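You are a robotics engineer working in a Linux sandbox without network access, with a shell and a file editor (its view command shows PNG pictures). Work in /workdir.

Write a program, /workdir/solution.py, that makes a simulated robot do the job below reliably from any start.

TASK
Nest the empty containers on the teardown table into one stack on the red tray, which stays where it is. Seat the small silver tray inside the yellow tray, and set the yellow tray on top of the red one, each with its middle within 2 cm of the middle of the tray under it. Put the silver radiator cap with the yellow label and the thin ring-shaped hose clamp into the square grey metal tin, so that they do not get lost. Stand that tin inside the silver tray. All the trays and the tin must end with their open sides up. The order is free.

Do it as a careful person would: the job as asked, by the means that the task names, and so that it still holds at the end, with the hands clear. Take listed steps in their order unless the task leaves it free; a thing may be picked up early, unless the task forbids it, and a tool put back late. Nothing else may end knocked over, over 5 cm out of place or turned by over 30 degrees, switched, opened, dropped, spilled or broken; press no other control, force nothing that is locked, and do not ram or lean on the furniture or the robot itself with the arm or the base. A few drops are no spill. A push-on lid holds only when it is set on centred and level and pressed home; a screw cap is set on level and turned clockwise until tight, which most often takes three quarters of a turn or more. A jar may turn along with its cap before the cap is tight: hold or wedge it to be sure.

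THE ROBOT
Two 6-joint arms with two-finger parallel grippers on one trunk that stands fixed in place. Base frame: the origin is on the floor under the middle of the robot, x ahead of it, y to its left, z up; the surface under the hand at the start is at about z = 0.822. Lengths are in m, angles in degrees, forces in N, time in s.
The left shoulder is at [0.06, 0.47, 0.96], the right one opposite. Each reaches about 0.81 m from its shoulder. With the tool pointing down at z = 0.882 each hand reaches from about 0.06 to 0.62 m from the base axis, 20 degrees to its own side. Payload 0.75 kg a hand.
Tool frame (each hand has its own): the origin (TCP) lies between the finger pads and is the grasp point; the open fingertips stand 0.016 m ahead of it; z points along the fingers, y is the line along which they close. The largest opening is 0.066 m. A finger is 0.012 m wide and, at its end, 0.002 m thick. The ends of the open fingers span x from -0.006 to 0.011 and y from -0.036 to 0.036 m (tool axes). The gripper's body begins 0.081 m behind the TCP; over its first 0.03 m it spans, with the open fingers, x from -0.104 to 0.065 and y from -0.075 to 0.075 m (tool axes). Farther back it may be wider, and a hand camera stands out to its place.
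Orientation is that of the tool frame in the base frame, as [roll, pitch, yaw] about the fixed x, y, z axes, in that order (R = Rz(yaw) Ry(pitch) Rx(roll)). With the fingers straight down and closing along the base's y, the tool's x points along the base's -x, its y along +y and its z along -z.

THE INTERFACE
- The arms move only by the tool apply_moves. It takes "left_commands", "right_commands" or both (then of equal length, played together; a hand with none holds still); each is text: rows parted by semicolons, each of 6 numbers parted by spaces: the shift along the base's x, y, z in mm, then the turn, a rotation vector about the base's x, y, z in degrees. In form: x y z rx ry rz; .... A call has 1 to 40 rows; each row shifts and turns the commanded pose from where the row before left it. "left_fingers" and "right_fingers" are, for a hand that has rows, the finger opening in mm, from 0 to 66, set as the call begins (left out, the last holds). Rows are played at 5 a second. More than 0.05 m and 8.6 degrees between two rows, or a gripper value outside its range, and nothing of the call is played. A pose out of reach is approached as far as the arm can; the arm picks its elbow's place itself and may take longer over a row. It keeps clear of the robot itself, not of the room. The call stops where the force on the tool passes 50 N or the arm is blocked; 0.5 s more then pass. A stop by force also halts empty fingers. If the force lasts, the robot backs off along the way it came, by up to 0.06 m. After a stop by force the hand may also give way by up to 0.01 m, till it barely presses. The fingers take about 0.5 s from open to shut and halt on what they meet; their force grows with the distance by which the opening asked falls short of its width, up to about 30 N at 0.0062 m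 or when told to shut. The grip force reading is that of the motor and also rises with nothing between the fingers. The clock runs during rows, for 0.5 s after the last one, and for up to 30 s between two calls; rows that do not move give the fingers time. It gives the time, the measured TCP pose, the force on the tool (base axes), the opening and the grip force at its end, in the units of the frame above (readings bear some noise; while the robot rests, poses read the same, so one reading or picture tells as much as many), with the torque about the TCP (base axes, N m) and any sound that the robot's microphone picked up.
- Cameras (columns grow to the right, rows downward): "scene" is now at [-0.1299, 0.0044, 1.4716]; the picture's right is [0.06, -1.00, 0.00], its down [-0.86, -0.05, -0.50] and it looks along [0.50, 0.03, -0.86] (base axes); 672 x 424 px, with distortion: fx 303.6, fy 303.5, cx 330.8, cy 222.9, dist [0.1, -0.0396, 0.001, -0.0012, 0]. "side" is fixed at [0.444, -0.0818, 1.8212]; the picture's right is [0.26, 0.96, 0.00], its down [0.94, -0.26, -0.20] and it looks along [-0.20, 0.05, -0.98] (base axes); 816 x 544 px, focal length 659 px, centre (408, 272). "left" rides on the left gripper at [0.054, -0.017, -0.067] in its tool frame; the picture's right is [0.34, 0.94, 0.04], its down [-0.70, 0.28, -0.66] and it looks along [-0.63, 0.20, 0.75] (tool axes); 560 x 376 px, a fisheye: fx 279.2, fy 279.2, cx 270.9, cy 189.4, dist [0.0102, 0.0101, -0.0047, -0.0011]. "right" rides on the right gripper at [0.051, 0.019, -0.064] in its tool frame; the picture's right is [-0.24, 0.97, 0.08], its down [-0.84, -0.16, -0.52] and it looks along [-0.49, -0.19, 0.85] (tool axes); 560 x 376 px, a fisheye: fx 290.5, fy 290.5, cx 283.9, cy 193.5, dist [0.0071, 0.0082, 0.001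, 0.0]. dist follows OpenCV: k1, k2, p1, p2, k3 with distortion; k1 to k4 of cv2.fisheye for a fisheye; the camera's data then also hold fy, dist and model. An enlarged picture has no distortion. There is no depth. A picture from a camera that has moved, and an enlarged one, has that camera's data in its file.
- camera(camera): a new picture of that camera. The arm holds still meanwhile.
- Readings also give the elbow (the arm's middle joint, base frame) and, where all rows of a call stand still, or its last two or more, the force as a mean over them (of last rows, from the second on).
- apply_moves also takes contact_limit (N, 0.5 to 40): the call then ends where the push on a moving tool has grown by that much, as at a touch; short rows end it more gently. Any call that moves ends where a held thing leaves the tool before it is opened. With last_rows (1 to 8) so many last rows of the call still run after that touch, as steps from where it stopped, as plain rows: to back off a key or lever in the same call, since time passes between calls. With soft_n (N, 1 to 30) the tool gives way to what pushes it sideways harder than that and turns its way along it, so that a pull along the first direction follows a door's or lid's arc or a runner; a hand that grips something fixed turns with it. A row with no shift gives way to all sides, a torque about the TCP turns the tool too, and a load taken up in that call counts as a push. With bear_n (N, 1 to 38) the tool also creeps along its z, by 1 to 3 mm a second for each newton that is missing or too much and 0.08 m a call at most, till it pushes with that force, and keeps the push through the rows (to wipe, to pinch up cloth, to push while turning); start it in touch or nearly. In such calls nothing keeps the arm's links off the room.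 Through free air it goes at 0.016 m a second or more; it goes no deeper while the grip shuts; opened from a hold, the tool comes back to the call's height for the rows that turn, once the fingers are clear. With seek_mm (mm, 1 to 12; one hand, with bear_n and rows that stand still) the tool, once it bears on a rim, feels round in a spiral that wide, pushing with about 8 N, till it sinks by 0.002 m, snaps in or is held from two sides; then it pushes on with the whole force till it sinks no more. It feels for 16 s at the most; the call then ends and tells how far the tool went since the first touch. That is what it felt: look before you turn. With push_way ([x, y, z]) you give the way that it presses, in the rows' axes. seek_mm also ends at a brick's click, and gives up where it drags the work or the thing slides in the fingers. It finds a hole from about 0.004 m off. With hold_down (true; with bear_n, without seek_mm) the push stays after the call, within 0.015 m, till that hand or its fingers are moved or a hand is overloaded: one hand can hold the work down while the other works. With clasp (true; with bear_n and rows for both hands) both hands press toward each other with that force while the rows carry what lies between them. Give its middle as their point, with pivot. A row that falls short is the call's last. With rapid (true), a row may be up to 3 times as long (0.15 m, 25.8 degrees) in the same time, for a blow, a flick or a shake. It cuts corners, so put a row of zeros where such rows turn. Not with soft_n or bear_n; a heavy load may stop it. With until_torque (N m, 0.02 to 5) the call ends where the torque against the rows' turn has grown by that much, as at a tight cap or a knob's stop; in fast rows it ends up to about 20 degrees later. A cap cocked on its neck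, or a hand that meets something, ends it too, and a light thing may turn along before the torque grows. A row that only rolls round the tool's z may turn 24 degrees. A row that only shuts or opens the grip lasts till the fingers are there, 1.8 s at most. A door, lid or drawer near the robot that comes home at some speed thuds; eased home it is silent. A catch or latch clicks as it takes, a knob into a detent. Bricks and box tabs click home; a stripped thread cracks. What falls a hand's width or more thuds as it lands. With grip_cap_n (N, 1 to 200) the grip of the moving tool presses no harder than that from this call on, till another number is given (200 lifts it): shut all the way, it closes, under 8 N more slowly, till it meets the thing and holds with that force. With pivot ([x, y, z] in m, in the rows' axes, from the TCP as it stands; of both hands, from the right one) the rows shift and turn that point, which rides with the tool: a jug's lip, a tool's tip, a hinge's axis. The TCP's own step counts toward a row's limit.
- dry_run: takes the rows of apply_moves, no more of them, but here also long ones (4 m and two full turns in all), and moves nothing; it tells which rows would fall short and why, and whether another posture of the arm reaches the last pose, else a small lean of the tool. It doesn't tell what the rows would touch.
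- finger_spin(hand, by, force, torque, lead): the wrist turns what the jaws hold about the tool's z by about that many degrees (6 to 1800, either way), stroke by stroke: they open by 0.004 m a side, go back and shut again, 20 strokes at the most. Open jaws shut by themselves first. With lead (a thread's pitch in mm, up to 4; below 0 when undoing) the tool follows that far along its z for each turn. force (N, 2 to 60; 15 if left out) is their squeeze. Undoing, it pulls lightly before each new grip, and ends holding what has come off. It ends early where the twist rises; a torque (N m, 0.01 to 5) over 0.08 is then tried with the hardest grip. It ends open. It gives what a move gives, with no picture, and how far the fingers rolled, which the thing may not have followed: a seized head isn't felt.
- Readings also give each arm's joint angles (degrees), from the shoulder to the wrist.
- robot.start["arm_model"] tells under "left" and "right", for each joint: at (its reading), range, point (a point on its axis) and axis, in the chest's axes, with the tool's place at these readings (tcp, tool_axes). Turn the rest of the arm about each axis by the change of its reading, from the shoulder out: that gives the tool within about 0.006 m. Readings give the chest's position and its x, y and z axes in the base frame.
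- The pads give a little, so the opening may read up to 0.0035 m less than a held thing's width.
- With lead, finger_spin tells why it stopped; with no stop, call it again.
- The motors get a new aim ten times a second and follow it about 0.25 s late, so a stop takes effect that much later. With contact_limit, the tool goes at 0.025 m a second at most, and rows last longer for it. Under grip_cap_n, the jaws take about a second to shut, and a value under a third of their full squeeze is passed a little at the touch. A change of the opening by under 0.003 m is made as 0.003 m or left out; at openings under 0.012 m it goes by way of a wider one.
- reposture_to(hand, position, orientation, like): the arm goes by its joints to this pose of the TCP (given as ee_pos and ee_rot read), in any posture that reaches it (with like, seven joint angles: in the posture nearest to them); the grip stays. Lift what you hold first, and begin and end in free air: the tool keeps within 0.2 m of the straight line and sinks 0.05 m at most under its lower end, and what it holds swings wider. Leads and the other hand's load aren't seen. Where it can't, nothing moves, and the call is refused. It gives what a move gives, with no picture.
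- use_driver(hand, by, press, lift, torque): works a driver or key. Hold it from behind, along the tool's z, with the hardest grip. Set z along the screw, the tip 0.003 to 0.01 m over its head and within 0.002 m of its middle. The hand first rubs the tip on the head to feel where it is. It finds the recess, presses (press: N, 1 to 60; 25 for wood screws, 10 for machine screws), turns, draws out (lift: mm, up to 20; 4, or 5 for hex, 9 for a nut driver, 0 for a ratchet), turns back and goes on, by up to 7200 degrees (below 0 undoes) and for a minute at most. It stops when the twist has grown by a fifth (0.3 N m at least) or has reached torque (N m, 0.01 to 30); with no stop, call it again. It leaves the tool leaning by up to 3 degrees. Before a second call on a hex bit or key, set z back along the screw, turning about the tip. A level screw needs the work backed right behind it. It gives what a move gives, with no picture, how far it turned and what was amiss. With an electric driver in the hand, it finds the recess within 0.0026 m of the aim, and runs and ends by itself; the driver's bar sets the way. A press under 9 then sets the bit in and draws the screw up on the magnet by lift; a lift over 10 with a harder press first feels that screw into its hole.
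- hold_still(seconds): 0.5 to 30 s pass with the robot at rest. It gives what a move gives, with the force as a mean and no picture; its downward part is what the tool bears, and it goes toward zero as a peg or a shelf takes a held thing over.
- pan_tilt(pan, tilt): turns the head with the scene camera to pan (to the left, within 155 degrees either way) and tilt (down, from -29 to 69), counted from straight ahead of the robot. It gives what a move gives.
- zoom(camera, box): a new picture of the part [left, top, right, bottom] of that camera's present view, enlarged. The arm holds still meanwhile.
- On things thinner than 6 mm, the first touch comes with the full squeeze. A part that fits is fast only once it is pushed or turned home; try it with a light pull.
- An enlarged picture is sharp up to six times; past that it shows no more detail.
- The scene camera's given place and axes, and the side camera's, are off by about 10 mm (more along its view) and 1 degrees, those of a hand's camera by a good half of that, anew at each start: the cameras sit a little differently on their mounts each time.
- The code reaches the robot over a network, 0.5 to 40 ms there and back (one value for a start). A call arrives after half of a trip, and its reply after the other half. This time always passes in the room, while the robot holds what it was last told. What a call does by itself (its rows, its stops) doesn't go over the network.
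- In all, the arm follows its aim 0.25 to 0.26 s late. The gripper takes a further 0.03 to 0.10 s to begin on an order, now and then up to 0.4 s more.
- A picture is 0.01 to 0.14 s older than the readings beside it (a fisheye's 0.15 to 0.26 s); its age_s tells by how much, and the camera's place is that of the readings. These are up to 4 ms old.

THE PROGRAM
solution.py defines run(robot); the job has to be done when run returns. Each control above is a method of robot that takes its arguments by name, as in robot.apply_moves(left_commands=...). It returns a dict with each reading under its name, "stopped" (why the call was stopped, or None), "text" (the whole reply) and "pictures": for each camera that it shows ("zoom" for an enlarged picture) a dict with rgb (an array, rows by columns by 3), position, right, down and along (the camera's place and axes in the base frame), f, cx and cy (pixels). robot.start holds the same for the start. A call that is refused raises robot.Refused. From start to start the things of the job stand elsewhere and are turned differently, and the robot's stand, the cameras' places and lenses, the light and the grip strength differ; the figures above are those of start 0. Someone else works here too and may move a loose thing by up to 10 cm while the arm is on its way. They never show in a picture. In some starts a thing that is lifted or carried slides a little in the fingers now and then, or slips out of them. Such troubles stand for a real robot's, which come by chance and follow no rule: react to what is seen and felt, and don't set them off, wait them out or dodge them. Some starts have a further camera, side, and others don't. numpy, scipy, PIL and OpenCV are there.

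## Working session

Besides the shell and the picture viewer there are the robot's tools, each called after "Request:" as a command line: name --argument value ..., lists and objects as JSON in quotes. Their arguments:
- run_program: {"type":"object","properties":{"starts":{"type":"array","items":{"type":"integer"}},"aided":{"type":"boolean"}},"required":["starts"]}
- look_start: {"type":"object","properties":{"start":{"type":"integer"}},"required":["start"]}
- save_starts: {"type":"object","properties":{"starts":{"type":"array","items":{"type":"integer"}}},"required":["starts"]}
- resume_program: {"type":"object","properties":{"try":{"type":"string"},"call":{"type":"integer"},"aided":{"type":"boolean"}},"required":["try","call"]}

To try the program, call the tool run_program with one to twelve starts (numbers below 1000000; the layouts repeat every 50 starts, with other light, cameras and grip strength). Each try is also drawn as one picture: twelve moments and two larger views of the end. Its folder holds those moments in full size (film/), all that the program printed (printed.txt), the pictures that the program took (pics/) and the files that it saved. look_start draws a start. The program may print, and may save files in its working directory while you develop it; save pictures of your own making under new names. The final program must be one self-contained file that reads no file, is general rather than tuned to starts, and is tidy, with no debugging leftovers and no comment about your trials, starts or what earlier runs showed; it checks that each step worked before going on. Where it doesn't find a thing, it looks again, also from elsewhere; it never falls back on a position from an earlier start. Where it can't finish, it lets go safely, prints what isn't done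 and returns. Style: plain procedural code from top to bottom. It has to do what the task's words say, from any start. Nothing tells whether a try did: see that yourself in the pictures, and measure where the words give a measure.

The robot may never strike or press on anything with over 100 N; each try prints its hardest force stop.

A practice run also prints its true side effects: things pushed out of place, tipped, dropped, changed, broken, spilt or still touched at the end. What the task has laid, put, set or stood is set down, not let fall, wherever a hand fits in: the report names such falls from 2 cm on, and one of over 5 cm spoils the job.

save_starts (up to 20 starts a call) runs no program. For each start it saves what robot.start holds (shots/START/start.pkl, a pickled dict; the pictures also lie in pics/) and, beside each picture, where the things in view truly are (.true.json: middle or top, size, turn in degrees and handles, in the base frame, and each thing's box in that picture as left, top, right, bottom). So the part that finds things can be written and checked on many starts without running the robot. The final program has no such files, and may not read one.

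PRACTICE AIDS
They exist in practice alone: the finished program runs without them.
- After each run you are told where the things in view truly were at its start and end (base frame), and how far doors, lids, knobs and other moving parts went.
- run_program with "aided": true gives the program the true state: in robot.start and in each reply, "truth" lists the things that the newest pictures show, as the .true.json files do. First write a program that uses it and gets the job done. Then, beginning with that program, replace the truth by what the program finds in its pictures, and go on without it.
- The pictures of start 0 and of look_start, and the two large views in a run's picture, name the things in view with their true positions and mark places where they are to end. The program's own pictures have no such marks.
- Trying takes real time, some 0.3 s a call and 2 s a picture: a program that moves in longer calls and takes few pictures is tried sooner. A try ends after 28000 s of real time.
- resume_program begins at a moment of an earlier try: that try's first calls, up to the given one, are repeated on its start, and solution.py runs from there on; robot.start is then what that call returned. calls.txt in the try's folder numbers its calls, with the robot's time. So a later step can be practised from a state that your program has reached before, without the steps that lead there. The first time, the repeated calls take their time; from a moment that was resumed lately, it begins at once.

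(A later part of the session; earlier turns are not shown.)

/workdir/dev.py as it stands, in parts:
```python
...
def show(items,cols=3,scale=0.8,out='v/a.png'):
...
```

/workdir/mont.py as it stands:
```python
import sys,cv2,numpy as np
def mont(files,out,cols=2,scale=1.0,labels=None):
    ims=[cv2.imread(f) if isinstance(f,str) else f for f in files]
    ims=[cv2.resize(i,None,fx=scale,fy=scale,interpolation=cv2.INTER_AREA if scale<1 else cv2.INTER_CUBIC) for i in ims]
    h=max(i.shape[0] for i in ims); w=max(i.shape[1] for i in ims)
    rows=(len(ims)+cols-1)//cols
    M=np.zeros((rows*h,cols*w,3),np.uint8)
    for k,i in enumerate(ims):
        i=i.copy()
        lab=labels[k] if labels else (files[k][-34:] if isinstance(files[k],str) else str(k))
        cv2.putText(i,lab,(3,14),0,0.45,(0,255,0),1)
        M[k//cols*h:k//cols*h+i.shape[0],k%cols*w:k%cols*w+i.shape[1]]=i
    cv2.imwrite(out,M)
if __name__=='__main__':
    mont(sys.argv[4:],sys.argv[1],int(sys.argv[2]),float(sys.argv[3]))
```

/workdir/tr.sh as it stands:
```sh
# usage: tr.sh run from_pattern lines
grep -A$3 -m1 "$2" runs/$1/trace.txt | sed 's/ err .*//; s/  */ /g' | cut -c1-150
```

```bash
cd /workdir && sh tr.sh 011_start7 "PLAN yellow" 75
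```

```text
PLAN yellow tray left -> red tray lean 35 cost 3.3 carry 60-102 grip [98.1 12.8 24.6] goal [545.2 -53.8 872.5] yaw 95 1s
 #71 move left [ 226.4 -190.8 -102.3] miss [-0.9 -1.5 -7.4 0.8 2.0 -0.4] strain 0.63
 #72 sight red tr m0.83 n34 ok [ 2.4 4.9 -2.4 -0.4 0.5 1.3]
 #72 sight yellow m0.84 n46 ok [ 0.3 -2.8 0.7 0.2 0.6 0.2]
 #73 move left [ -1.8 -0.6 -75.6] miss [-0.5 -0.8 3.7 -0.2 -0.1 0.0] strain 0.63
 #74 sight red tr m0.84 n17 ok [ 2.0 1.5 -1.9 0.4 0.1 0.5]
 #74 sight yellow m0.85 n42 ok [-1.6 0.4 2.8 0.3 0.2 0.3]
 #75 move left [ 0.1 -1.1 -36.6] miss [-1.3 2.8 -2.3 0.2 0.1 0.6] strain 0.43
 #76 sight yellow m0.88 n36 ok [ 0.8 1.4 0.0 -0.1 0.1 0.2]
 #77 move left [ 0.4 -4.2 -31.8] miss [-0.1 -1.9 0.9 -0.4 -0.1 -0.5] strain 0.70
 #78 sight yellow m0.89 n21 ok [-0.4 1.2 0.1 0.0 0.0 0.2]
 #80 move left [ 0.0 0.0 60.1] miss [-2.7 2.0 -7.9 0.6 1.2 -0.1] strain 0.69
 #81 grip m0.77 n20 [-0.0 -0.5 -0.1 0.3 0.0 0.0] open 3.5
 #83 move left [ 21.0 -291.7 49.3] miss [ 5.0 1.0 -6.5 1.4 -0.3 0.4] strain 0.43
 #84 grip m0.22 n25 [0.0 0.0 0.0 0.0 0.0 0.0] open 3.5
 #85 scene yellow m0.00 n36 NO [0.0 0.0 0.0 0.0 0.0 0.0]
 #85 scene yellow m0.28 n36 NO [0.0 0.0 0.0 0.0 0.0 0.0]
 #84 sight red tr m0.08 n10 NO [0.0 0.0 0.0 0.0 0.0 0.0]
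the red tray is not where it was
 #86 move left [0.0 0.0 8.7] miss [-1.1 -1.4 -4.0 0.1 0.2 -0.3] strain 0.55
 #87 sight red tr m0.12 n10 NO [0.0 0.0 0.0 0.0 0.0 0.0]
 #87 grip m0.18 n32 [0.0 0.0 0.0 0.0 0.0 0.0] open 3.5
 #88 fit red tray m0.27 w0 [565.8 -87.1 840.6] yaw 74.2 tilt 1.0 from guess [ 20.8 -33.0 8.2 1.4 -0.3 -31.2]
 #92 fit red tray m0.67 w0 [ 587.7 -262.0 807.7] yaw 97.8 tilt 4.9 from guess [ 14.5 -8.5 -13.2 1.7 -2.3 1.2]
no plan for yellow tray
 #93 move left [-22.2 290.7 1.8] miss [ 0.9 -2.5 13.9 -1.9 -0.4 0.4] strain 0.55
the yellow tray is put back
 #94 move left [ 0.0 0.0 -8.0] miss [-0.1 1.8 4.8 0.2 -0.6 -0.0] strain 0.59
 #118 touch from #94 moved [ 1.8 0.9 -86.0 -0.1 -0.1 -0.2] above aim -85.8
 #120 move left [ 0.0 0.0 123.7] miss [-0.7 0.0 -4.8 0.4 0.7 0.7] strain 0.66
 #122 move left [-226.0 187.2 97.6] miss [-0.0 -1.6 5.8 0.8 3.5 -0.2] strain 0.00
 #123 fit tin m0.36 w3 [ 553.5 -199.2 831.8] yaw 98.0 tilt 8.6 from guess [ 9.9 23.1 -0.4 -2.8 -9.1 89.7]
 #127 fit tin m0.58 w0 [ 553.2 -390.1 832.4] yaw 5.5 tilt 1.8 from guess [ 2.3 -1.9 -2.0 -0.3 -0.6 0.7]
 #128 fit tin m0.42 w3 [ 728.7 -140.2 840.0] yaw 83.7 tilt 10.3 from guess [-32.1 -3.6 14.9 0.1 11.1 84.2]
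 #129 fit tin m0.38 w2 [ 722.5 -147.5 833.2] yaw 94.1 tilt 4.4 from guess [15.4 20.1 -2.2 2.3 -2.8 19.6]
 #130 fit tin m0.31 w3 [ 618.0 -436.3 832.4] yaw 100.6 tilt 5.0 from guess [-13.1 19.2 -5.7 6.8 -0.2 54.7]
 #131 fit tin m0.46 w3 [ 763.4 -179.4 842.6] yaw 78.5 tilt 6.1 from guess [18.8 -5.5 -5.4 1.9 7.7 5.1]
 #132 fit silver tray m0.69 w0 [377.6 127.4 832.5] yaw 94.1 tilt 1.0 from guess [-0.1 0.4 0.3 1.0 -0.3 0.1]
 #133 fit yellow tray m0.90 w0 [522.6 234.2 832.3] yaw 91.3 tilt 0.3 from guess [ -0.7 -0.5 -29.4 1.6 1.4 -0.2]
 #134 fit red tray m0.78 w0 [ 560.4 -246.4 832.5] yaw 94.6 tilt 0.3 from guess [-27.3 15.6 24.8 -3.4 3.8 -3.1]
PLAN yellow tray left -> None lean 28 cost 6.8 carry 60-73 grip [-98.1 3.6 30.2] goal [506.4 -24.5 832.2] yaw 27 2s
 #136 move left [ 241.6 -382.2 -98.6] miss [ 1.4 0.3 -9.9 1.5 -0.3 0.1] strain 0.00
 #137 sight yellow m0.89 n49 ok [ 1.6 -4.3 -0.2 -0.6 -0.4 -2.0]
 #138 move left [ -3.0 4.0 -68.4] miss [-2.2 1.5 0.9 -0.0 0.2 -0.2] strain 0.00
 #139 sight yellow m0.87 n44 ok [-0.6 1.2 0.2 0.0 -0.1 0.7]
 #140 move left [ 2.8 -2.7 -33.1] miss [ 1.1 0.5 1.2 -0.2 -0.1 0.6] strain 0.00
 #141 sight yellow m0.91 n16 ok [ 0.2 0.3 0.0 0.0 -0.0 0.3]
 #142 move left [ -1.5 -0.9 -35.3] miss [-0.4 -1.4 -0.8 0.0 -0.3 -0.1] strain 0.00
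 #143 sight yellow m0.89 n12 ok [ 0.2 0.9 -0.2 -0.0 -0.0 0.2]
 #145 move left [ 0.0 0.0 59.8] miss [-2.0 0.1 -6.2 0.4 0.8 0.3] strain 0.00
 #146 grip m0.88 n9 [-0.3 -0.8 -1.2 -0.5 -0.1 0.2] open 3.5
 #147 move left [-102.1 -200.8 19.4] miss [ 1.2 0.7 -3.9 -0.0 2.2 -0.2] strain 0.23
 #148 grip m0.83 n9 [-0.0 -0.1 -0.9 -0.1 0.4 -0.1] open 3.5
 #149 scene yellow m0.82 n13 ok [ 3.1 -4.5 4.1 -0.7 0.1 -0.3]
 #150 move left [ -4.5 3.7 -61.0] miss [-0.5 2.5 0.8 -0.2 -0.1 0.0] strain 0.24
 #151 grip m0.85 n9 [-0.0 0.0 -0.2 -0.0 0.1 0.0] open 3.5
 #152 scene yellow m0.00 n6 NO [0.0 0.0 0.0 0.0 0.0 0.0]
 #153 move left [ 0.5 -2.5 -12.8] miss [ 1.2 -0.2 2.4 -0.5 -0.2 -0.0] strain 0.00
 #156 touch from #153 moved [-0.4 -0.2 -2.3 0.0 -0.2 0.4] above aim 0.3
 #157 grip m0.86 n9 [ 0.3 -0.7 -0.3 0.1 0.2 -0.3] open 3.5
 #158 scene yellow m0.00 n4 NO [0.0 0.0 0.0 0.0 0.0 0.0]
 #160 move left [ 0.0 0.0 146.1] miss [ 1.0 -6.0 3.3 -0.1 -0.1 -0.7] strain 0.63
 #162 move left [-138.0 590.9 89.5] miss [ 4.4 2.3 20.0 0.6 -1.0 0.1] strain 0.00
 #163 fit tin m0.65 w0 [ 553.8 -390.6 831.9] yaw 5.4 tilt 1.8 from guess [ 2.3 -1.4 -0.4 -0.9 -1.5 -0.1]
 #164 fit silver tray m0.69 w0 [377.6 127.3 832.6] yaw 94.1 tilt 1.0 from guess [-0.1 0.4 0.3 0.9 -0.3 -0.0]
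 #165 fit yellow tray m0.90 w0 [507.4 -22.2 832.1] yaw 27.2 tilt 0.4 from guess [-0.1 3.1 -0.1 0.1 -0.1 0.4]
 #166 fit red tray m0.78 w0 [ 560.3 -246.3 832.6] yaw 94.6 tilt 0.3 from guess [-0.1 0.1 0.1 -0.0 0.0 -0.0]
PLAN yellow tray right -> red tray lean 7 cost 2.9 carry 73-102 grip [-98.1 2.4 30.4] goal [ 560.4 -246.1 872.8] yaw -25 0s
 #168 move right [ 157.6 516.1 -106.2] miss [ -0.5 0.7 -13.4 -0.4 1.5 -0.1] strain 0.58
 #169 sight silver m0.58 n52 NO [0.0 0.0 0.0 0.0 0.0 0.0]
 #169 sight yellow m0.90 n66 ok [-1.3 3.1 1.3 -0.4 0.1 -0.1]
 #170 move right [ 1.7 -3.8 -66.7] miss [ 0.7 -2.4 0.7 -0.3 -0.0 -0.2] strain 0.45
 #171 sight silver m0.53 n55 NO [0.0 0.0 0.0 0.0 0.0 0.0]
 #171 sight yellow m0.89 n42 ok [ 0.6 1.0 -0.3 -0.1 0.0 -0.4]
 #172 move right [ -1.3 1.4 -32.4] miss [-2.9 0.2 -0.1 0.5 -0.0 0.1] strain 0.00
 #173 sight silver m0.58 n53 NO [0.0 0.0 0.0 0.0 0.0 0.0]
```

View /workdir/runs/011_start7/film.png

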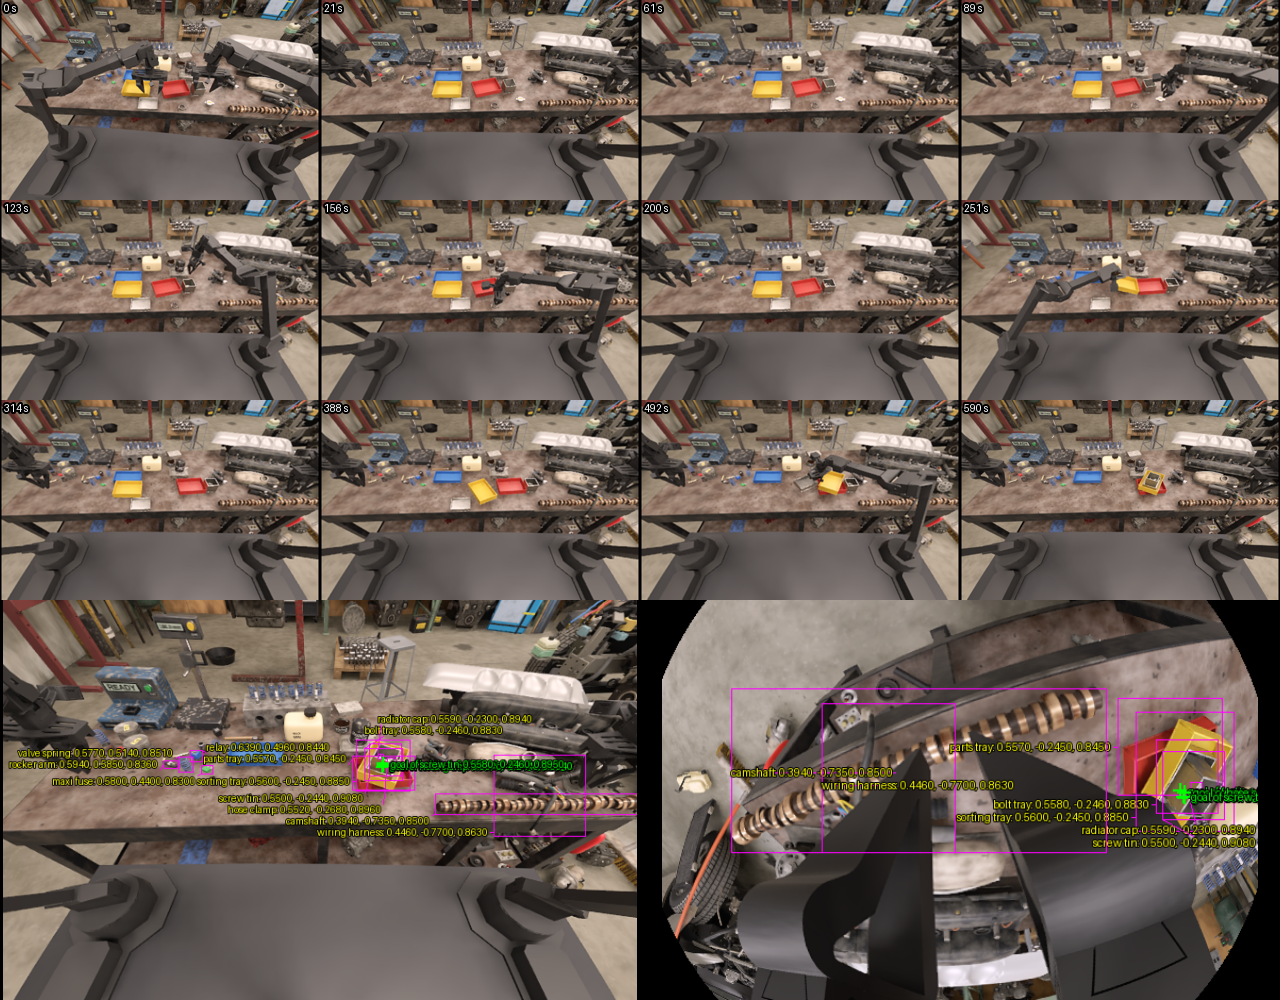

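```bash
cd /workdir && cat dev.py | head -60; python3 -c "
from dev import *
show([('011_start7',[78,81,84,85,87,88])],3,0.8)"
```

```text
import glob,pickle,sys,time
for f in sorted(glob.glob('/workdir/src/*.py')): exec(compile(open(f).read(),f,'exec'))
from mont import mont
np.set_printoptions(precision=1,suppress=True,linewidth=200,floatmode='fixed')
NM={'parts tray':'red tray','sorting tray':'yellow tray','bolt tray':'silver tray','screw tin':'tin','radiator cap':'cap','hose clamp':'clamp'}
MN={v:k for k,v in NM.items()}
def tpose(t):
    P=level(t['centre'][0],t['centre'][1],t['foot_top_z'][0],t['yaw']*DEG)
    if t['tilt']: P[2,3]=t['centre'][2]-t['size'][2]/2
    return P@frame([-0.004,0,0]) if t['name']=='hose clamp' else P
def draw(view,shape,pose,bodies=(),col=(0,255,0),im=None):
    if im is None: im=np.uint8(view.image[...,::-1]).copy()
    e=visible_edges(view,shape,pose,bodies)
    if len(e):
        m,r,n=drawn_edges(view,e,pose)
        for a,b in zip(m-0.5*r,m+0.5*r): cv2.line(im,tuple((a*16).astype(int)),tuple((b*16).astype(int)),col,1,cv2.LINE_AA,4)
    return im
def spose(S,h):
    P=frame(S[h+'_ee_pos']); P[:3,:3]=Rotation.from_euler('xyz',S[h+'_ee_rot'],degrees=True).as_matrix(); return P
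U=np.r_[[1/MM]*3,[1/DEG]*3]
import json,os
def picfiles(run):
    calls=[int(l.split()[0]) for l in open(f'/workdir/runs/{run}/calls.txt') if l.split()[3] in('camera','zoom')]
    fs=sorted([f for f in glob.glob(f'/workdir/runs/{run}/pics/*.png') if '/000_' not in f],key=lambda f:int(os.path.basename(f).split('_')[0]))
    return dict(zip(calls[-len(fs):] if len(fs)<len(calls) else calls,fs))
def pic(run,n):
    f=picfiles(run)[n]; p=json.load(open(f[:-3]+'json')); p['rgb']=cv2.imread(f)[...,::-1].copy(); return p
def show(items,cols=3,scale=0.8,out='v/a.png'):
    ims=[];labs=[]
    for run,ns in items:
        F=pickle.load(open(f'runs/{run}/log.pkl','rb'))['fits'] if os.path.exists(f'runs/{run}/log.pkl') else []
        for n in ns:
            im=pic(run,n)['rgb'][...,::-1].copy()
            for f in F:
                if f['n']==n and f['px'] is not None and (f['kind']=='close' or not any(g['n']==n and g['kind']=='close' for g in F)):
                    m,r=f['px']
                    for a,b in zip(m-0.4*r,m+0.4*r): cv2.line(im,tuple((a*16).astype(int)),tuple((b*16).astype(int)),(0,255,0) if f['match']>0.5 else (255,0,255),1,cv2.LINE_AA,4)
            ims.append(im); labs.append(f'{run} #{n}')
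    mont(ims,out,cols,scale,labs)
```

View /workdir/v/a.png

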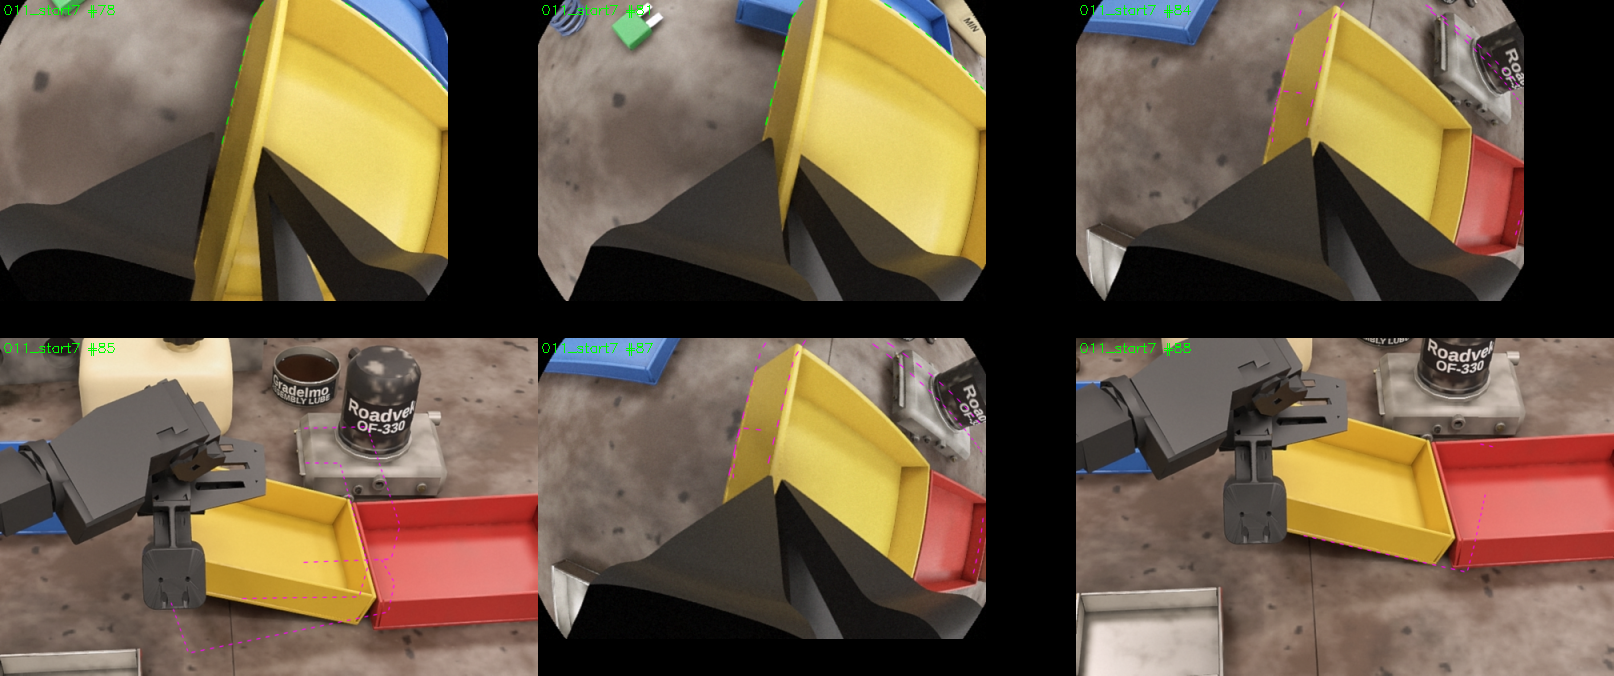

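```bash
cd /workdir && sh tr.sh 011_start17 "PLAN yellow" 52; grep -n "PLAN\|^the\|^no\|^stopped" runs/011_start17/trace.txt runs/011_start16/trace.txt runs/011_start18/trace.txt runs/011_start3/trace.txt | cut -c1-190
```

```text
PLAN yellow tray left -> red tray lean 42 cost 11.5 carry 60-102 grip [-98.0 14.0 22.9] goal [ 483.3 -154.8 875.8] yaw -4 0s
 #105 move left [ 161.4 -198.7 -96.2] miss [-1.1 -0.5 -8.5 1.0 0.6 -0.1] strain 0.98
 #106 sight yellow m0.83 n44 ok [-0.8 -2.1 5.1 -2.9 0.2 0.4]
 #107 move left [ 1.9 2.6 -82.9] miss [-2.5 -0.1 -0.3 -0.2 0.2 -0.0] strain 0.86
 #108 sight yellow m0.83 n25 ok [-1.3 -0.3 0.3 -0.1 -0.0 0.3]
 #109 move left [ 3.7 0.5 -32.0] miss [-0.5 -0.1 1.8 0.3 -0.2 -0.0] strain 0.22
 #110 sight yellow m0.88 n16 ok [-0.1 -0.4 -0.1 0.0 -0.0 0.1]
 #111 move left [ 0.5 0.2 -35.7] miss [ 1.3 0.7 3.7 -0.2 -0.7 0.1] strain 0.02
 #112 sight yellow m0.80 n10 ok [ 0.1 -0.5 -0.1 0.0 0.0 0.0]
 #114 move left [ 0.0 0.0 59.3] miss [-1.6 1.8 -8.4 0.6 1.5 0.3] strain 0.23
 #115 grip m0.73 n10 [-0.1 -0.1 -0.0 0.0 0.0 -0.1] open 3.4
 #117 move left [ -56.5 -455.3 51.0] miss [ 2.8 -0.5 -15.9 4.1 0.2 -0.2] strain 0.79
 #118 grip m0.62 n10 [ 0.0 -0.2 -0.1 -0.0 0.0 -0.1] open 3.4
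 #119 scene yellow m0.80 n48 ok [-1.7 8.2 -0.1 1.7 -1.8 -1.0]
 #118 sight red tr m0.00 n0 NO [0.0 0.0 0.0 0.0 0.0 0.0]
 load yel over base [ 1.3 8.5 86.1] tilt 6.0 TRUE [ 8.0 3.0 79.0] tilt 7
 #120 move left [ -1.2 -7.7 -33.5] miss [ 0.0 1.1 0.7 0.1 -0.2 0.5] strain 1.13
 #121 grip m0.66 n10 [ 0.0 0.1 0.0 -0.0 -0.0 0.0] open 3.4
 #122 scene yellow m0.78 n50 ok [-0.2 -1.1 0.5 0.1 -0.3 -0.0]
 #121 sight red tr m0.00 n0 NO [0.0 0.0 0.0 0.0 0.0 0.0]
 load yel over base [ 0.1 1.3 54.2] tilt 0.6 TRUE [ 8.0 -2.0 47.0] tilt 2
 #123 move left [ 0.0 0.2 -13.9] miss [-0.5 -1.1 14.5 -0.9 -0.2 -0.4] strain 0.57
 #124 touch from #123 moved [ 1.1 -0.7 10.9 -0.0 -0.1 0.1] above aim 26.4
 #125 grip m0.64 n10 [ 0.0 0.2 0.0 0.0 -0.0 0.1] open 3.4
 #126 scene yellow m0.80 n50 ok [-0.0 -0.4 -0.3 0.0 -0.2 0.0]
 #125 sight red tr m0.00 n0 NO [0.0 0.0 0.0 0.0 0.0 0.0]
 load yel over base [ 0.5 -2.5 66.4] tilt 1.5 TRUE [ 8.0 -5.0 59.0] tilt 2
the yellow tray does not go down to its place
 #127 move left [ 0.0 0.0 35.2] miss [ 0.4 -0.3 1.2 0.1 -0.0 -0.0] strain 0.80
 #128 grip m0.63 n10 [-0.0 -0.1 -0.0 -0.0 0.0 -0.1] open 3.4
 #129 fit red tray m0.88 w0 [ 484.4 -155.6 834.6] yaw 126.3 tilt 0.8 from guess [ 1.0 -0.5 -1.1 -0.3 -0.1 -0.1]
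no plan for yellow tray
 #131 move left [ 57.2 455.8 0.7] miss [-1.7 -1.9 5.5 -0.0 3.2 0.4] strain 1.05
the yellow tray is put back
 #132 move left [ 0.0 0.0 -8.0] miss [-0.5 1.1 -0.9 -0.0 -0.2 -0.1] strain 0.73
 #157 touch from #132 moved [ 1.2 0.2 -90.3 -0.1 -0.3 -0.1] above aim -90.1
 #159 move left [ 0.0 0.0 139.6] miss [ 4.6 -2.5 0.7 -0.5 -1.0 0.0] strain 1.09
 #160 move left [-167.3 201.9 88.6] miss [-1.4 1.5 9.6 -0.9 -0.8 -0.6] strain 0.00
 #161 fit tin m0.59 w0 [ 515.9 -358.1 835.7] yaw 16.3 tilt 1.7 from guess [ 1.7 -1.3 -0.0 -1.0 -1.4 0.0]
 #162 fit silver tray m0.74 w0 [318.0 87.4 835.7] yaw 99.5 tilt 0.4 from guess [ 0.2 -0.1 -0.0 -0.1 -0.4 0.0]
 #163 fit yellow tray m0.88 w0 [447.8 213.2 836.5] yaw 101.6 tilt 0.6 from guess [ 3.3 -7.0 -7.3 -4.8 -1.0 -178.6]
 #164 fit red tray m0.86 w0 [ 483.5 -155.1 835.7] yaw 126.4 tilt 0.5 from guess [-1.0 0.5 1.1 0.3 0.1 0.1]
PLAN yellow tray left -> red tray lean 42 cost 12.1 carry 60-102 grip [ 98.0 -14.0 22.9] goal [ 483.3 -154.8 875.8] yaw 176 0s
 #165 move left [ 163.7 -209.0 -98.9] miss [ 0.0 -2.4 -8.3 0.7 0.5 -0.4] strain 0.95
 #166 sight yellow m0.83 n45 ok [ 2.2 -4.6 -0.2 -3.1 0.3 0.6]
 #167 move left [ -2.2 7.0 -77.5] miss [-2.3 0.4 -0.2 0.1 0.1 0.2] strain 0.84
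 #168 sight yellow m0.83 n24 ok [-0.6 -1.0 0.6 0.1 0.0 0.3]
 #169 move left [ 2.9 0.6 -32.4] miss [-1.1 1.7 0.3 0.1 -0.1 -0.3] strain 0.22
 #170 sight yellow m0.86 n16 ok [ 0.1 -0.6 -0.1 -0.1 0.0 0.0]
 #171 move left [ 0.8 -1.4 -34.2] miss [ 1.5 0.2 5.5 0.1 -0.3 0.1] strain 0.01
 #172 sight yellow m0.85 n10 ok [-0.0 -0.1 -0.0 0.0 -0.0 0.0]
 #173 move left [-1.5 -0.0 -5.5] miss [ 3.4 -0.7 3.6 -0.1 -1.1 0.4] strain 0.00
 #174 sight yellow m0.81 n10 ok [ 0.0 -0.1 -0.0 0.0 0.0 -0.0]
runs/011_start17/trace.txt:44:PLAN cap right -> tin lean 0 cost 0.0 carry 32-102 grip [ 4.4  0.0 30.0] goal [ 517.0 -354.7  880.7] yaw 62 0s
runs/011_start17/trace.txt:85:PLAN clamp right -> tin lean 0 cost 0.6 carry 73-102 grip [ 4.4  0.0 19.0] goal [ 515.3 -355.8  880.7] yaw 62 0s
runs/011_start17/trace.txt:135:PLAN yellow tray left -> red tray lean 42 cost 11.5 carry 60-102 grip [-98.0  14.0  22.9] goal [ 483.3 -154.8  875.8] yaw -4 0s
runs/011_start17/trace.txt:162:the yellow tray does not go down to its place
runs/011_start17/trace.txt:166:no plan for yellow tray
runs/011_start17/trace.txt:168:the yellow tray is put back
runs/011_start17/trace.txt:177:PLAN yellow tray left -> red tray lean 42 cost 12.1 carry 60-102 grip [ 98.0 -14.0  22.9] goal [ 483.3 -154.8  875.8] yaw 176 0s
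runs/011_start17/trace.txt:218:PLAN silver tray right -> yellow tray lean 7 cost 0.9 carry 32-118 grip [-63.0   6.3  25.3] goal [ 485.6 -154.5  885.4] yaw -3 0s
runs/011_start17/trace.txt:262:PLAN tin right -> silver tray lean 7 cost 0.1 carry 73-118 grip [-37.9   2.4  66.4] goal [ 489.1 -157.9  889.4] yaw -5 0s
runs/011_start16/trace.txt:16:PLAN cap right -> tin lean 0 cost 0.1 carry 102-102 grip [ 4.4  0.0 30.0] goal [ 416.4 -250.4  874.8] yaw 39 0s
runs/011_start16/trace.txt:64:PLAN clamp right -> tin lean 0 cost 0.6 carry 32-102 grip [ 4.4  0.0 19.0] goal [ 415.5 -247.2  874.8] yaw 130 0s
runs/011_start16/trace.txt:112:PLAN yellow tray left -> red tray lean 28 cost 3.0 carry 60-102 grip [98.0 11.4 26.1] goal [499.1 -61.3 869.8] yaw 82 0s
runs/011_start16/trace.txt:125:stopped in row 11 (left hand): the held thing left the tool; the commanded pose is now the measured one
runs/011_start16/trace.txt:132:PLAN yellow tray left -> red tray lean 28 cost 3.6 carry 60-102 grip [98.0  3.6 30.2] goal [499.1 -61.3 869.8] yaw 82 0s
runs/011_start16/trace.txt:170:PLAN silver tray left -> None lean 7 cost 4.4 carry 32-114 grip [-63.1  -6.3  25.3] goal [373.6 113.3 829.8] yaw -72 3s
runs/011_start16/trace.txt:206:PLAN silver tray right -> yellow tray lean 28 cost 1.6 carry 114-114 grip [63.1 -3.6 26.2] goal [498.9 -59.3 874.9] yaw -98 0s
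runs/011_start16/trace.txt:253:PLAN tin right -> silver tray lean 14 cost 0.3 carry 114-114 grip [ 0.4 38.0 66.6] goal [498.4 -63.1 878.9] yaw 83 0s
runs/011_start16/trace.txt:301:the tin does not go down to its place
runs/011_start16/trace.txt:306:PLAN tin right -> silver tray lean 10 cost 1.4 carry 114-114 grip [ 4.1 27.8 46.7] goal [505.0 -60.5 878.9] yaw 82 0s
runs/011_start16/trace.txt:347:PLAN tin right -> silver tray lean 28 cost 1.1 carry 114-114 grip [  3.6 -38.0  66.2] goal [511.7 -60.3 878.9] yaw -98 0s
runs/011_start18/trace.txt:15:PLAN cap right -> tin lean 0 cost 0.1 carry 72-102 grip [ 4.4  0.0 30.0] goal [ 518.7 -246.8  891.9] yaw 54 0s
runs/011_start18/trace.txt:34:stopped in row 9 (right hand): the held thing left the tool; the commanded pose is now the measured one
runs/011_start18/trace.txt:43:PLAN cap right -> tin lean 7 cost 0.5 carry 32-102 grip [-6.3  0.0 29.3] goal [ 516.7 -246.0  891.9] yaw 144 0s
runs/011_start18/trace.txt:75:PLAN clamp right -> tin lean 7 cost 0.7 carry 73-102 grip [-2.4  0.0 19.4] goal [ 515.6 -247.4  891.9] yaw 144 0s
runs/011_start18/trace.txt:111:PLAN yellow tray left -> red tray lean 14 cost 0.2 carry 73-102 grip [98.2 -0.4 30.6] goal [441.9 -43.3 887.0] yaw 111 0s
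runs/011_start18/trace.txt:147:PLAN silver tray left -> yellow tray lean 21 cost 1.8 carry 32-113 grip [62.9  9.8 23.4] goal [443.2 -43.1 891.0] yaw 110 0s
runs/011_start18/trace.txt:184:PLAN tin right -> silver tray lean 14 cost 0.2 carry 32-113 grip [-37.9   0.4  66.6] goal [447.4 -39.9 895.0] yaw 19 0s
runs/011_start3/trace.txt:16:PLAN cap right -> tin lean 0 cost 0.1 carry 32-101 grip [ 4.4  0.0 30.0] goal [ 462.3 -352.4  863.5] yaw -33 0s
runs/011_start3/trace.txt:24:the cap is not where it was
runs/011_start3/trace.txt:34:PLAN cap right -> tin lean 7 cost 1.1 carry 101-101 grip [ 2.4  0.0 30.4] goal [ 460.7 -351.7  863.5] yaw -33 0s
runs/011_start3/trace.txt:74:PLAN clamp right -> tin lean 0 cost 0.6 carry 73-101 grip [-4.4  0.0 19.0] goal [ 457.7 -353.2  863.5] yaw 147 0s
runs/011_start3/trace.txt:112:PLAN yellow tray left -> red tray lean 28 cost 1.9 carry 60-73 grip [98.0  3.6 30.2] goal [ 454.9 -114.3  858.7] yaw 71 0s
runs/011_start3/trace.txt:145:PLAN silver tray left -> None lean 0 cost 3.8 carry 32-115 grip [62.9 -4.4 26.0] goal [390.5  85.5 818.5] yaw 109 3s
runs/011_start3/trace.txt:175:PLAN silver tray left -> None lean 0 cost 3.8 carry 115-115 grip [62.9 -4.4 26.0] goal [390.5  85.5 818.5] yaw 109 3s
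runs/011_start3/trace.txt:212:PLAN silver tray left -> None lean 0 cost 3.8 carry 115-115 grip [62.9 -4.4 26.0] goal [390.5  85.5 818.5] yaw 109 2s
runs/011_start3/trace.txt:248:PLAN silver tray right -> yellow tray lean 21 cost 3.8 carry 115-115 grip [-62.9   9.8  23.4] goal [ 452.7 -113.1  864.9] yaw 71 2s
runs/011_start3/trace.txt:290:PLAN tin right -> silver tray lean 7 cost 0.1 carry 32-115 grip [  2.4 -37.8  66.4] goal [ 453.4 -115.4  868.9] yaw -20 0s
```

```bash
cd /workdir && sed -n '275,346p' runs/011_start16/trace.txt | sed 's/ err .*//; s/  */ /g' | cut -c1-150; echo; sed -n '115,131p' runs/011_start16/trace.txt | sed 's/ err .*//; s/  */ /g' | cut -c1-150;  sed -n '168,176p;206,213p;242,249p' runs/011_start3/trace.txt | sed 's/ err .*//; s/  */ /g' | cut -c1-150
```

```text
 load tin over base [-4.3 2.9 64.2] tilt 0.9 TRUE [-5.0 4.0 64.0] tilt 1
 #210 move right [ 3.7 -4.7 -24.4] miss [ 1.5 0.9 -2.2 0.1 0.2 -0.2] strain 0.41
 #211 sight yellow m0.88 n11 ok [ 0.1 -0.0 0.1 0.0 -0.0 -0.0]
 #211 grip m0.65 n37 [-8.6 0.8 3.2 1.4 4.5 0.7] open 3.4
 #212 scene tin m0.57 n37 ok [ 1.2 0.3 2.1 0.5 -0.0 -0.1]
 #211 sight silver m0.73 n26 ok [-0.7 -0.2 0.0 0.0 0.1 0.2]
 load tin over base [-6.8 2.3 43.0] tilt 5.3 TRUE [ 1.0 2.0 37.0] tilt 0
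 #213 move right [ 1.8 0.1 -5.7] miss [-0.8 -0.4 0.3 -0.3 0.1 0.5] strain 0.19
 #214 sight yellow m0.86 n9 ok [-0.2 0.1 -0.6 -0.0 0.1 0.0]
 #214 grip m0.54 n35 [-6.4 0.6 3.6 1.0 1.8 0.2] open 3.4
 #215 scene tin m0.73 n23 ok [1.5 1.0 1.7 0.0 0.7 0.0]
 #214 sight silver m0.71 n17 ok [-0.6 -0.5 0.1 -0.1 0.2 0.2]
 load tin over base [-7.5 0.7 44.6] tilt 2.9 TRUE [ 4.0 0.0 36.0] tilt 5
 #216 move right [ 4.9 0.4 -6.0] miss [ 0.1 1.2 0.3 0.1 0.2 -0.1] strain 0.06
 #217 sight yellow m0.87 n9 ok [ 0.1 0.0 -0.3 -0.0 0.0 0.0]
 #217 grip m0.49 n33 [-6.5 0.5 2.0 0.3 0.9 0.3] open 3.4
 #218 scene tin m0.80 n21 ok [ 2.1 0.5 2.5 0.2 1.0 -0.1]
 #217 sight silver m0.63 n22 ok [-0.8 -0.4 -0.4 0.0 -0.2 0.1]
 load tin over base [-6.0 2.1 43.8] tilt 2.0 TRUE [10.0 1.0 32.0] tilt 8
 #219 move right [ 4.3 -1.4 -40.6] miss [-1.5 2.1 13.0 0.6 -1.5 0.7] strain 0.00
 #221 touch from #219 moved [-3.2 -2.2 2.4 -0.7 0.7 0.6] above aim 15.8
 #222 sight yellow m0.76 n7 ok [-6.0 0.8 0.2 0.0 0.1 0.4]
 #222 grip m0.46 n29 [ 7.1 -0.9 7.5 0.7 -4.9 -0.6] open 4.7
 #223 scene tin m0.00 n10 NO [0.0 0.0 0.0 0.0 0.0 0.0]
 #222 sight silver m0.65 n25 ok [-1.7 -3.1 -0.1 -0.3 -0.0 0.4]
 load tin over base [-4.4 -2.6 27.4] tilt 5.6 TRUE [ 4.0 -2.0 16.0] tilt 19
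the tin does not go down to its place
 #224 move right [ 0.0 0.0 41.4] miss [ 2.6 -0.6 -2.4 -0.1 0.6 -1.0] strain 0.02
 #225 sight yellow m0.85 n10 ok [ 2.1 -0.2 -0.6 -0.2 -0.1 0.2]
 #225 grip m0.48 n32 [ 0.4 1.0 -0.5 1.3 0.3 -0.2] open 3.4
 #226 fit silver tray m0.74 w0 [506.8 -60.8 873.4] yaw 81.5 tilt 0.7 from guess [ 8.3 2.3 -1.5 -0.2 -0.6 -1.1]
PLAN tin right -> silver tray lean 10 cost 1.4 carry 114-114 grip [ 4.1 27.8 46.7] goal [505.0 -60.5 878.9] yaw 82 0s
 #227 move right [10.4 7.4 6.0] miss [-0.2 -1.5 0.3 -0.3 0.2 0.0] strain 0.72
 #228 sight yellow m0.86 n10 ok [ 0.5 -0.0 -1.6 -0.1 0.0 -0.3]
 #228 grip m0.52 n36 [-11.0 2.0 -3.5 0.8 7.7 1.7] open 3.4
 #229 scene tin m0.56 n28 ok [ 2.1 2.1 2.1 0.1 0.7 -1.1]
 #228 sight silver m0.00 n8 NO [0.0 0.0 0.0 0.0 0.0 0.0]
 load tin over base [-9.5 1.9 66.0] tilt 8.7 TRUE [14.0 1.0 51.0] tilt 6
 #230 move right [ 2.2 -1.3 -28.9] miss [ 1.0 0.9 1.0 0.4 -0.0 0.2] strain 0.62
 #231 sight yellow m0.80 n9 ok [-2.2 0.4 0.3 -0.1 0.1 1.2]
 #231 grip m0.46 n36 [-9.5 0.9 -0.1 1.7 3.4 -0.1] open 3.4
 #232 scene tin m0.64 n23 ok [-2.1 8.5 -3.4 -0.7 -1.7 0.1]
 #231 sight silver m0.00 n6 NO [0.0 0.0 0.0 0.0 0.0 0.0]
 load tin over base [-11.2 10.9 38.1] tilt 2.2 TRUE [21.0 1.0 26.0] tilt 14
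 #233 move right [ 9.9 -9.5 1.3] miss [-0.3 0.6 0.0 -0.2 -0.2 -0.0] strain 0.08
 #234 sight yellow m0.82 n11 ok [ 0.6 -0.0 0.4 0.0 -0.1 0.5]
 #234 grip m0.36 n34 [0.0 0.0 0.0 0.0 0.0 0.0] open 3.4
 #235 scene tin m0.35 n18 NO [0.0 0.0 0.0 0.0 0.0 0.0]
 #235 scene tin m0.66 n24 ok [-8.5 10.1 -5.9 0.4 0.0 0.2]
 #234 sight silver m0.00 n6 NO [0.0 0.0 0.0 0.0 0.0 0.0]
 load tin over base [-8.0 11.2 34.6] tilt 0.4 TRUE [ 32.0 -10.0 29.0] tilt 16
 #236 move right [ 8.3 -10.7 5.5] miss [-2.4 1.0 -2.9 -0.1 0.4 0.6] strain 0.13
 #237 sight yellow m0.85 n10 ok [ 2.7 0.4 0.7 -1.2 -4.2 0.6]
 #237 grip m0.40 n36 [0.0 0.0 0.0 0.0 0.0 0.0] open 3.4
 #238 scene tin m0.32 n46 NO [0.0 0.0 0.0 0.0 0.0 0.0]
 #238 scene tin m0.40 n46 NO [0.0 0.0 0.0 0.0 0.0 0.0]
 #237 sight silver m0.69 n14 ok [ 6.5 -1.3 -18.7 1.2 1.4 -1.1]
 load tin over base [ 8.8 -0.1 19.8] tilt 2.3 TRUE [ 36.0 -20.0 31.0] tilt 16
 #239 move right [ -6.9 -0.1 -15.1] miss [ 2.1 -0.0 5.6 -0.2 -0.5 -0.5] strain 0.22
 #241 touch from #239 moved [-0.5 -0.9 1.9 -0.3 0.2 -0.2] above aim 7.6
 #242 sight yellow m0.21 n10 NO [0.0 0.0 0.0 0.0 0.0 0.0]
 #242 grip m0.53 n32 [-5.8 -2.2 1.3 -1.4 3.7 0.5] open 4.2
 #243 scene tin m0.00 n6 NO [0.0 0.0 0.0 0.0 0.0 0.0]
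 #242 sight silver m0.52 n19 ok [-2.3 2.8 -1.0 0.2 -0.7 -0.1]
 load tin over base [-5.9 -0.7 12.0] tilt 3.1 TRUE [ 26.0 -23.0 26.0] tilt 20
 #245 move right [ 0.0 0.0 72.9] miss [ 0.9 0.1 2.6 -0.7 0.1 0.5] strain 0.76
 #247 move right [-229.7 -529.2 92.6] miss [ 2.8 -1.0 14.4 -0.5 -0.4 -0.8] strain 0.00
 #248 fit tin m0.77 w1 [530.2 -82.1 878.6] yaw -101.0 tilt 2.6 from guess [ 31.1 -20.9 -8.3 0.5 3.5 177.7]
 unsettled tin
 #249 fit silver tray m0.74 w0 [513.5 -60.5 873.4] yaw 81.5 tilt 0.6 from guess [ 8.6 -0.0 -1.4 -0.2 -0.6 0.0]
 #250 fit yellow tray m0.88 w0 [512.3 -57.3 870.9] yaw -98.3 tilt 0.7 from guess [12.5 2.6 0.1 0.1 0.0 -1.0]
 #251 fit red tray m0.88 w0 [499.2 -61.3 830.3] yaw 92.5 tilt 0.2 from guess [-0.6 0.4 -0.4 0.2 1.1 0.2]

 #75 sight yellow m0.77 n59 ok [-0.9 -1.3 0.1 0.1 0.1 0.2]
 #76 move left [ 5.7 -8.8 -80.6] miss [-0.3 -1.0 1.7 -0.2 0.2 -0.1] strain 0.81
 #77 sight red tr m0.73 n25 ok [ 0.2 2.4 -0.1 0.1 0.3 0.2]
 #77 sight yellow m0.61 n60 ok [-0.6 -1.8 0.2 0.1 0.0 0.1]
 #78 move left [ 0.7 0.4 -33.8] miss [-1.0 0.3 -0.3 0.3 -0.5 0.1] strain 0.64
 #79 sight red tr m0.77 n7 ok [-0.3 0.0 -0.1 0.0 -0.0 -0.1]
 #79 sight yellow m0.72 n54 ok [ 0.0 -0.4 0.7 0.1 0.4 0.1]
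 #80 move left [ 0.9 0.1 -34.3] miss [ 0.4 1.8 -0.1 0.0 0.1 0.2] strain 0.61
 #81 sight yellow m0.74 n30 ok [-1.1 0.4 0.5 0.1 -0.3 0.2]
 TEXT 83 stopped in row 11 (left hand): the held thing left the tool; the commanded pose is now the measured one ['stopped in row 11 (left hand): the 
stopped in row 11 (left hand): the held thing left the tool; the commanded pose is now the measured one
 #85 move left [ 0.0 0.0 96.8] miss [ 0.1 -0.7 -5.5 0.5 0.7 0.3] strain 0.77
 #87 move left [-157.5 161.4 100.7] miss [2.8 0.2 7.4 0.6 3.2 0.1] strain 0.00
 #88 fit tin m0.66 w0 [ 414.3 -249.6 829.5] yaw 86.7 tilt 0.2 from guess [ 0.3 -0.4 -0.3 -0.2 -0.0 0.0]
 #89 fit silver tray m0.69 w0 [311.5 195.2 829.8] yaw 98.8 tilt 0.3 from guess [-0.1 0.1 0.1 0.3 0.1 0.0]
 #90 fit yellow tray m0.89 w0 [451.2 263.5 830.0] yaw 92.1 tilt 0.8 from guess [ -0.0 4.1 -51.1 -0.0 -0.5 0.8]
 #91 fit red tray m0.87 w0 [498.5 -61.5 829.8] yaw 92.4 tilt 0.9 from guess [ 0.0 -0.0 -0.0 -0.0 -0.0 -0.0]
 #139 scene silver m0.59 n87 ok [ 0.0 -0.0 0.3 0.2 -0.1 0.1]
 #141 move left [ 0.0 0.0 149.7] miss [ 2.4 -0.8 0.5 0.5 0.2 0.0] strain 0.00
 #142 move left [-94.2 375.5 106.0] miss [ 0.8 -2.0 9.9 -1.7 0.2 -0.2] strain 0.00
 #143 fit tin m0.66 w0 [ 459.7 -352.7 818.4] yaw 11.4 tilt 1.4 from guess [ 1.7 -0.8 -0.1 -0.6 -1.3 0.0]
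 #144 fit silver tray m0.66 w0 [388.6 85.2 821.0] yaw 109.5 tilt 0.4 from guess [-3.0 -0.3 3.7 0.4 0.4 -0.0]
 #145 fit yellow tray m0.89 w1 [ 441.7 -109.3 843.4] yaw -109.0 tilt 17.4 from guess [-11.0 3.8 -17.5 5.6 16.1 0.0]
 #146 fit red tray m0.86 w0 [ 454.5 -114.0 818.7] yaw 60.8 tilt 0.6 from guess [-0.0 0.0 0.1 0.0 -0.0 0.0]
PLAN silver tray left -> None lean 0 cost 3.8 carry 115-115 grip [62.9 -4.4 26.0] goal [390.5 85.5 818.5] yaw 109 3s
 #147 move left [ 92.8 -371.7 -116.4] miss [-2.3 1.7 -9.9 1.7 0.8 -0.2] strain 0.00
 #177 move left [ 0.0 0.0 148.4] miss [ 4.2 -2.1 3.7 -0.2 -0.1 0.4] strain 0.00
 #178 move left [-96.6 377.5 102.8] miss [ 0.5 -0.1 9.0 -1.6 0.2 -0.1] strain 0.00
 #179 fit tin m0.66 w0 [ 459.6 -352.7 818.4] yaw 11.4 tilt 1.4 from guess [ 1.6 -0.8 -0.1 -0.6 -1.2 -0.0]
 #180 fit silver tray m0.67 w0 [387.9 84.1 821.1] yaw 109.1 tilt 0.3 from guess [-2.7 0.0 3.0 0.6 -0.2 -0.1]
 #181 fit yellow tray m0.89 w0 [ 452.7 -113.1 860.9] yaw -109.0 tilt 0.4 from guess [ 0.0 -0.0 -0.0 -0.0 0.0 0.0]
 #182 fit red tray m0.86 w0 [ 454.6 -114.0 818.7] yaw 60.8 tilt 0.5 from guess [ 0.0 0.0 0.0 -0.0 -0.0 -0.0]
PLAN silver tray left -> None lean 0 cost 3.8 carry 115-115 grip [62.9 -4.4 26.0] goal [390.5 85.5 818.5] yaw 109 2s
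 #183 move left [ 92.9 -374.6 -115.5] miss [-2.2 -0.4 -8.5 1.8 0.4 -0.4] strain 0.00
 #213 move left [ 0.0 0.0 149.4] miss [ 2.2 -2.6 3.3 0.1 0.3 0.0] strain 0.00
 #215 move left [-98.2 380.1 103.2] miss [ 1.1 -0.1 8.6 -1.8 0.3 -0.3] strain 0.00
 #216 fit tin m0.66 w0 [ 459.7 -352.7 818.4] yaw 11.4 tilt 1.4 from guess [ 1.7 -0.9 -0.1 -0.6 -1.3 0.0]
 #217 fit silver tray m0.67 w0 [391.5 82.5 821.2] yaw 109.3 tilt 0.3 from guess [-3.1 -0.4 3.8 0.1 1.1 -0.1]
 #218 fit yellow tray m0.89 w0 [ 452.7 -113.0 860.9] yaw -109.0 tilt 0.4 from guess [-0.0 0.0 0.0 0.0 0.0 0.0]
 #219 fit red tray m0.87 w0 [ 454.6 -114.1 818.6] yaw 60.8 tilt 0.6 from guess [ 0.1 -0.0 -0.1 0.0 0.0 0.0]
PLAN silver tray right -> yellow tray lean 21 cost 3.8 carry 115-115 grip [-62.9 9.8 23.4] goal [ 452.7 -113.1 864.9] yaw 71 2s
 #221 move right [ 142.4 602.3 -115.3] miss [ -0.9 2.1 -22.9 -1.2 1.2 0.5] strain 1.20
```

```bash
cd /workdir && sed -n '262,275p' runs/011_start16/trace.txt | sed 's/ err .*//; s/  */ /g' | cut -c1-150; python3 -c "
from dev import *
show([('011_start16',[203,206,208,211,214,217])],3,1.0)"
```

```text
 #200 move right [ -0.3 -0.9 -34.2] miss [-1.4 0.8 -0.4 0.0 -0.1 0.2] strain 0.00
 #201 sight yellow m0.87 n17 ok [-0.7 0.4 0.4 0.1 0.2 0.1]
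 #201 sight tin m0.66 n67 ok [ 1.1 -0.2 -0.5 0.0 -0.1 0.3]
 #202 move right [ 1.0 -0.9 -27.5] miss [-0.5 -0.1 -0.2 -0.4 0.3 0.2] strain 0.00
 #203 sight yellow m0.86 n15 ok [ 0.7 -1.1 -2.1 -0.1 0.1 -0.1]
 #203 sight tin m0.60 n48 ok [ 0.3 1.0 0.3 -0.0 0.0 0.0]
 #205 move right [ 0.0 0.0 114.2] miss [-0.4 -0.9 -6.5 -1.0 1.2 -0.1] strain 0.00
 #206 grip m0.70 n41 [-0.4 -0.1 -0.1 -0.2 0.5 0.2] open 3.4
 #207 move right [ 84.5 189.9 6.4] miss [ 0.6 -0.7 -7.2 -0.9 -0.4 -0.0] strain 0.49
 #208 sight yellow m0.86 n14 ok [-4.9 0.5 1.9 -0.3 0.2 -1.4]
 #208 grip m0.64 n39 [-0.3 0.1 -0.2 0.1 0.4 0.0] open 3.4
 #209 scene tin m0.75 n40 ok [ 0.7 4.9 0.6 0.2 0.0 -0.1]
 #208 sight silver m0.74 n30 ok [-0.2 -0.0 0.4 0.1 0.2 0.2]
 load tin over base [-4.3 2.9 64.2] tilt 0.9 TRUE [-5.0 4.0 64.0] tilt 1
```

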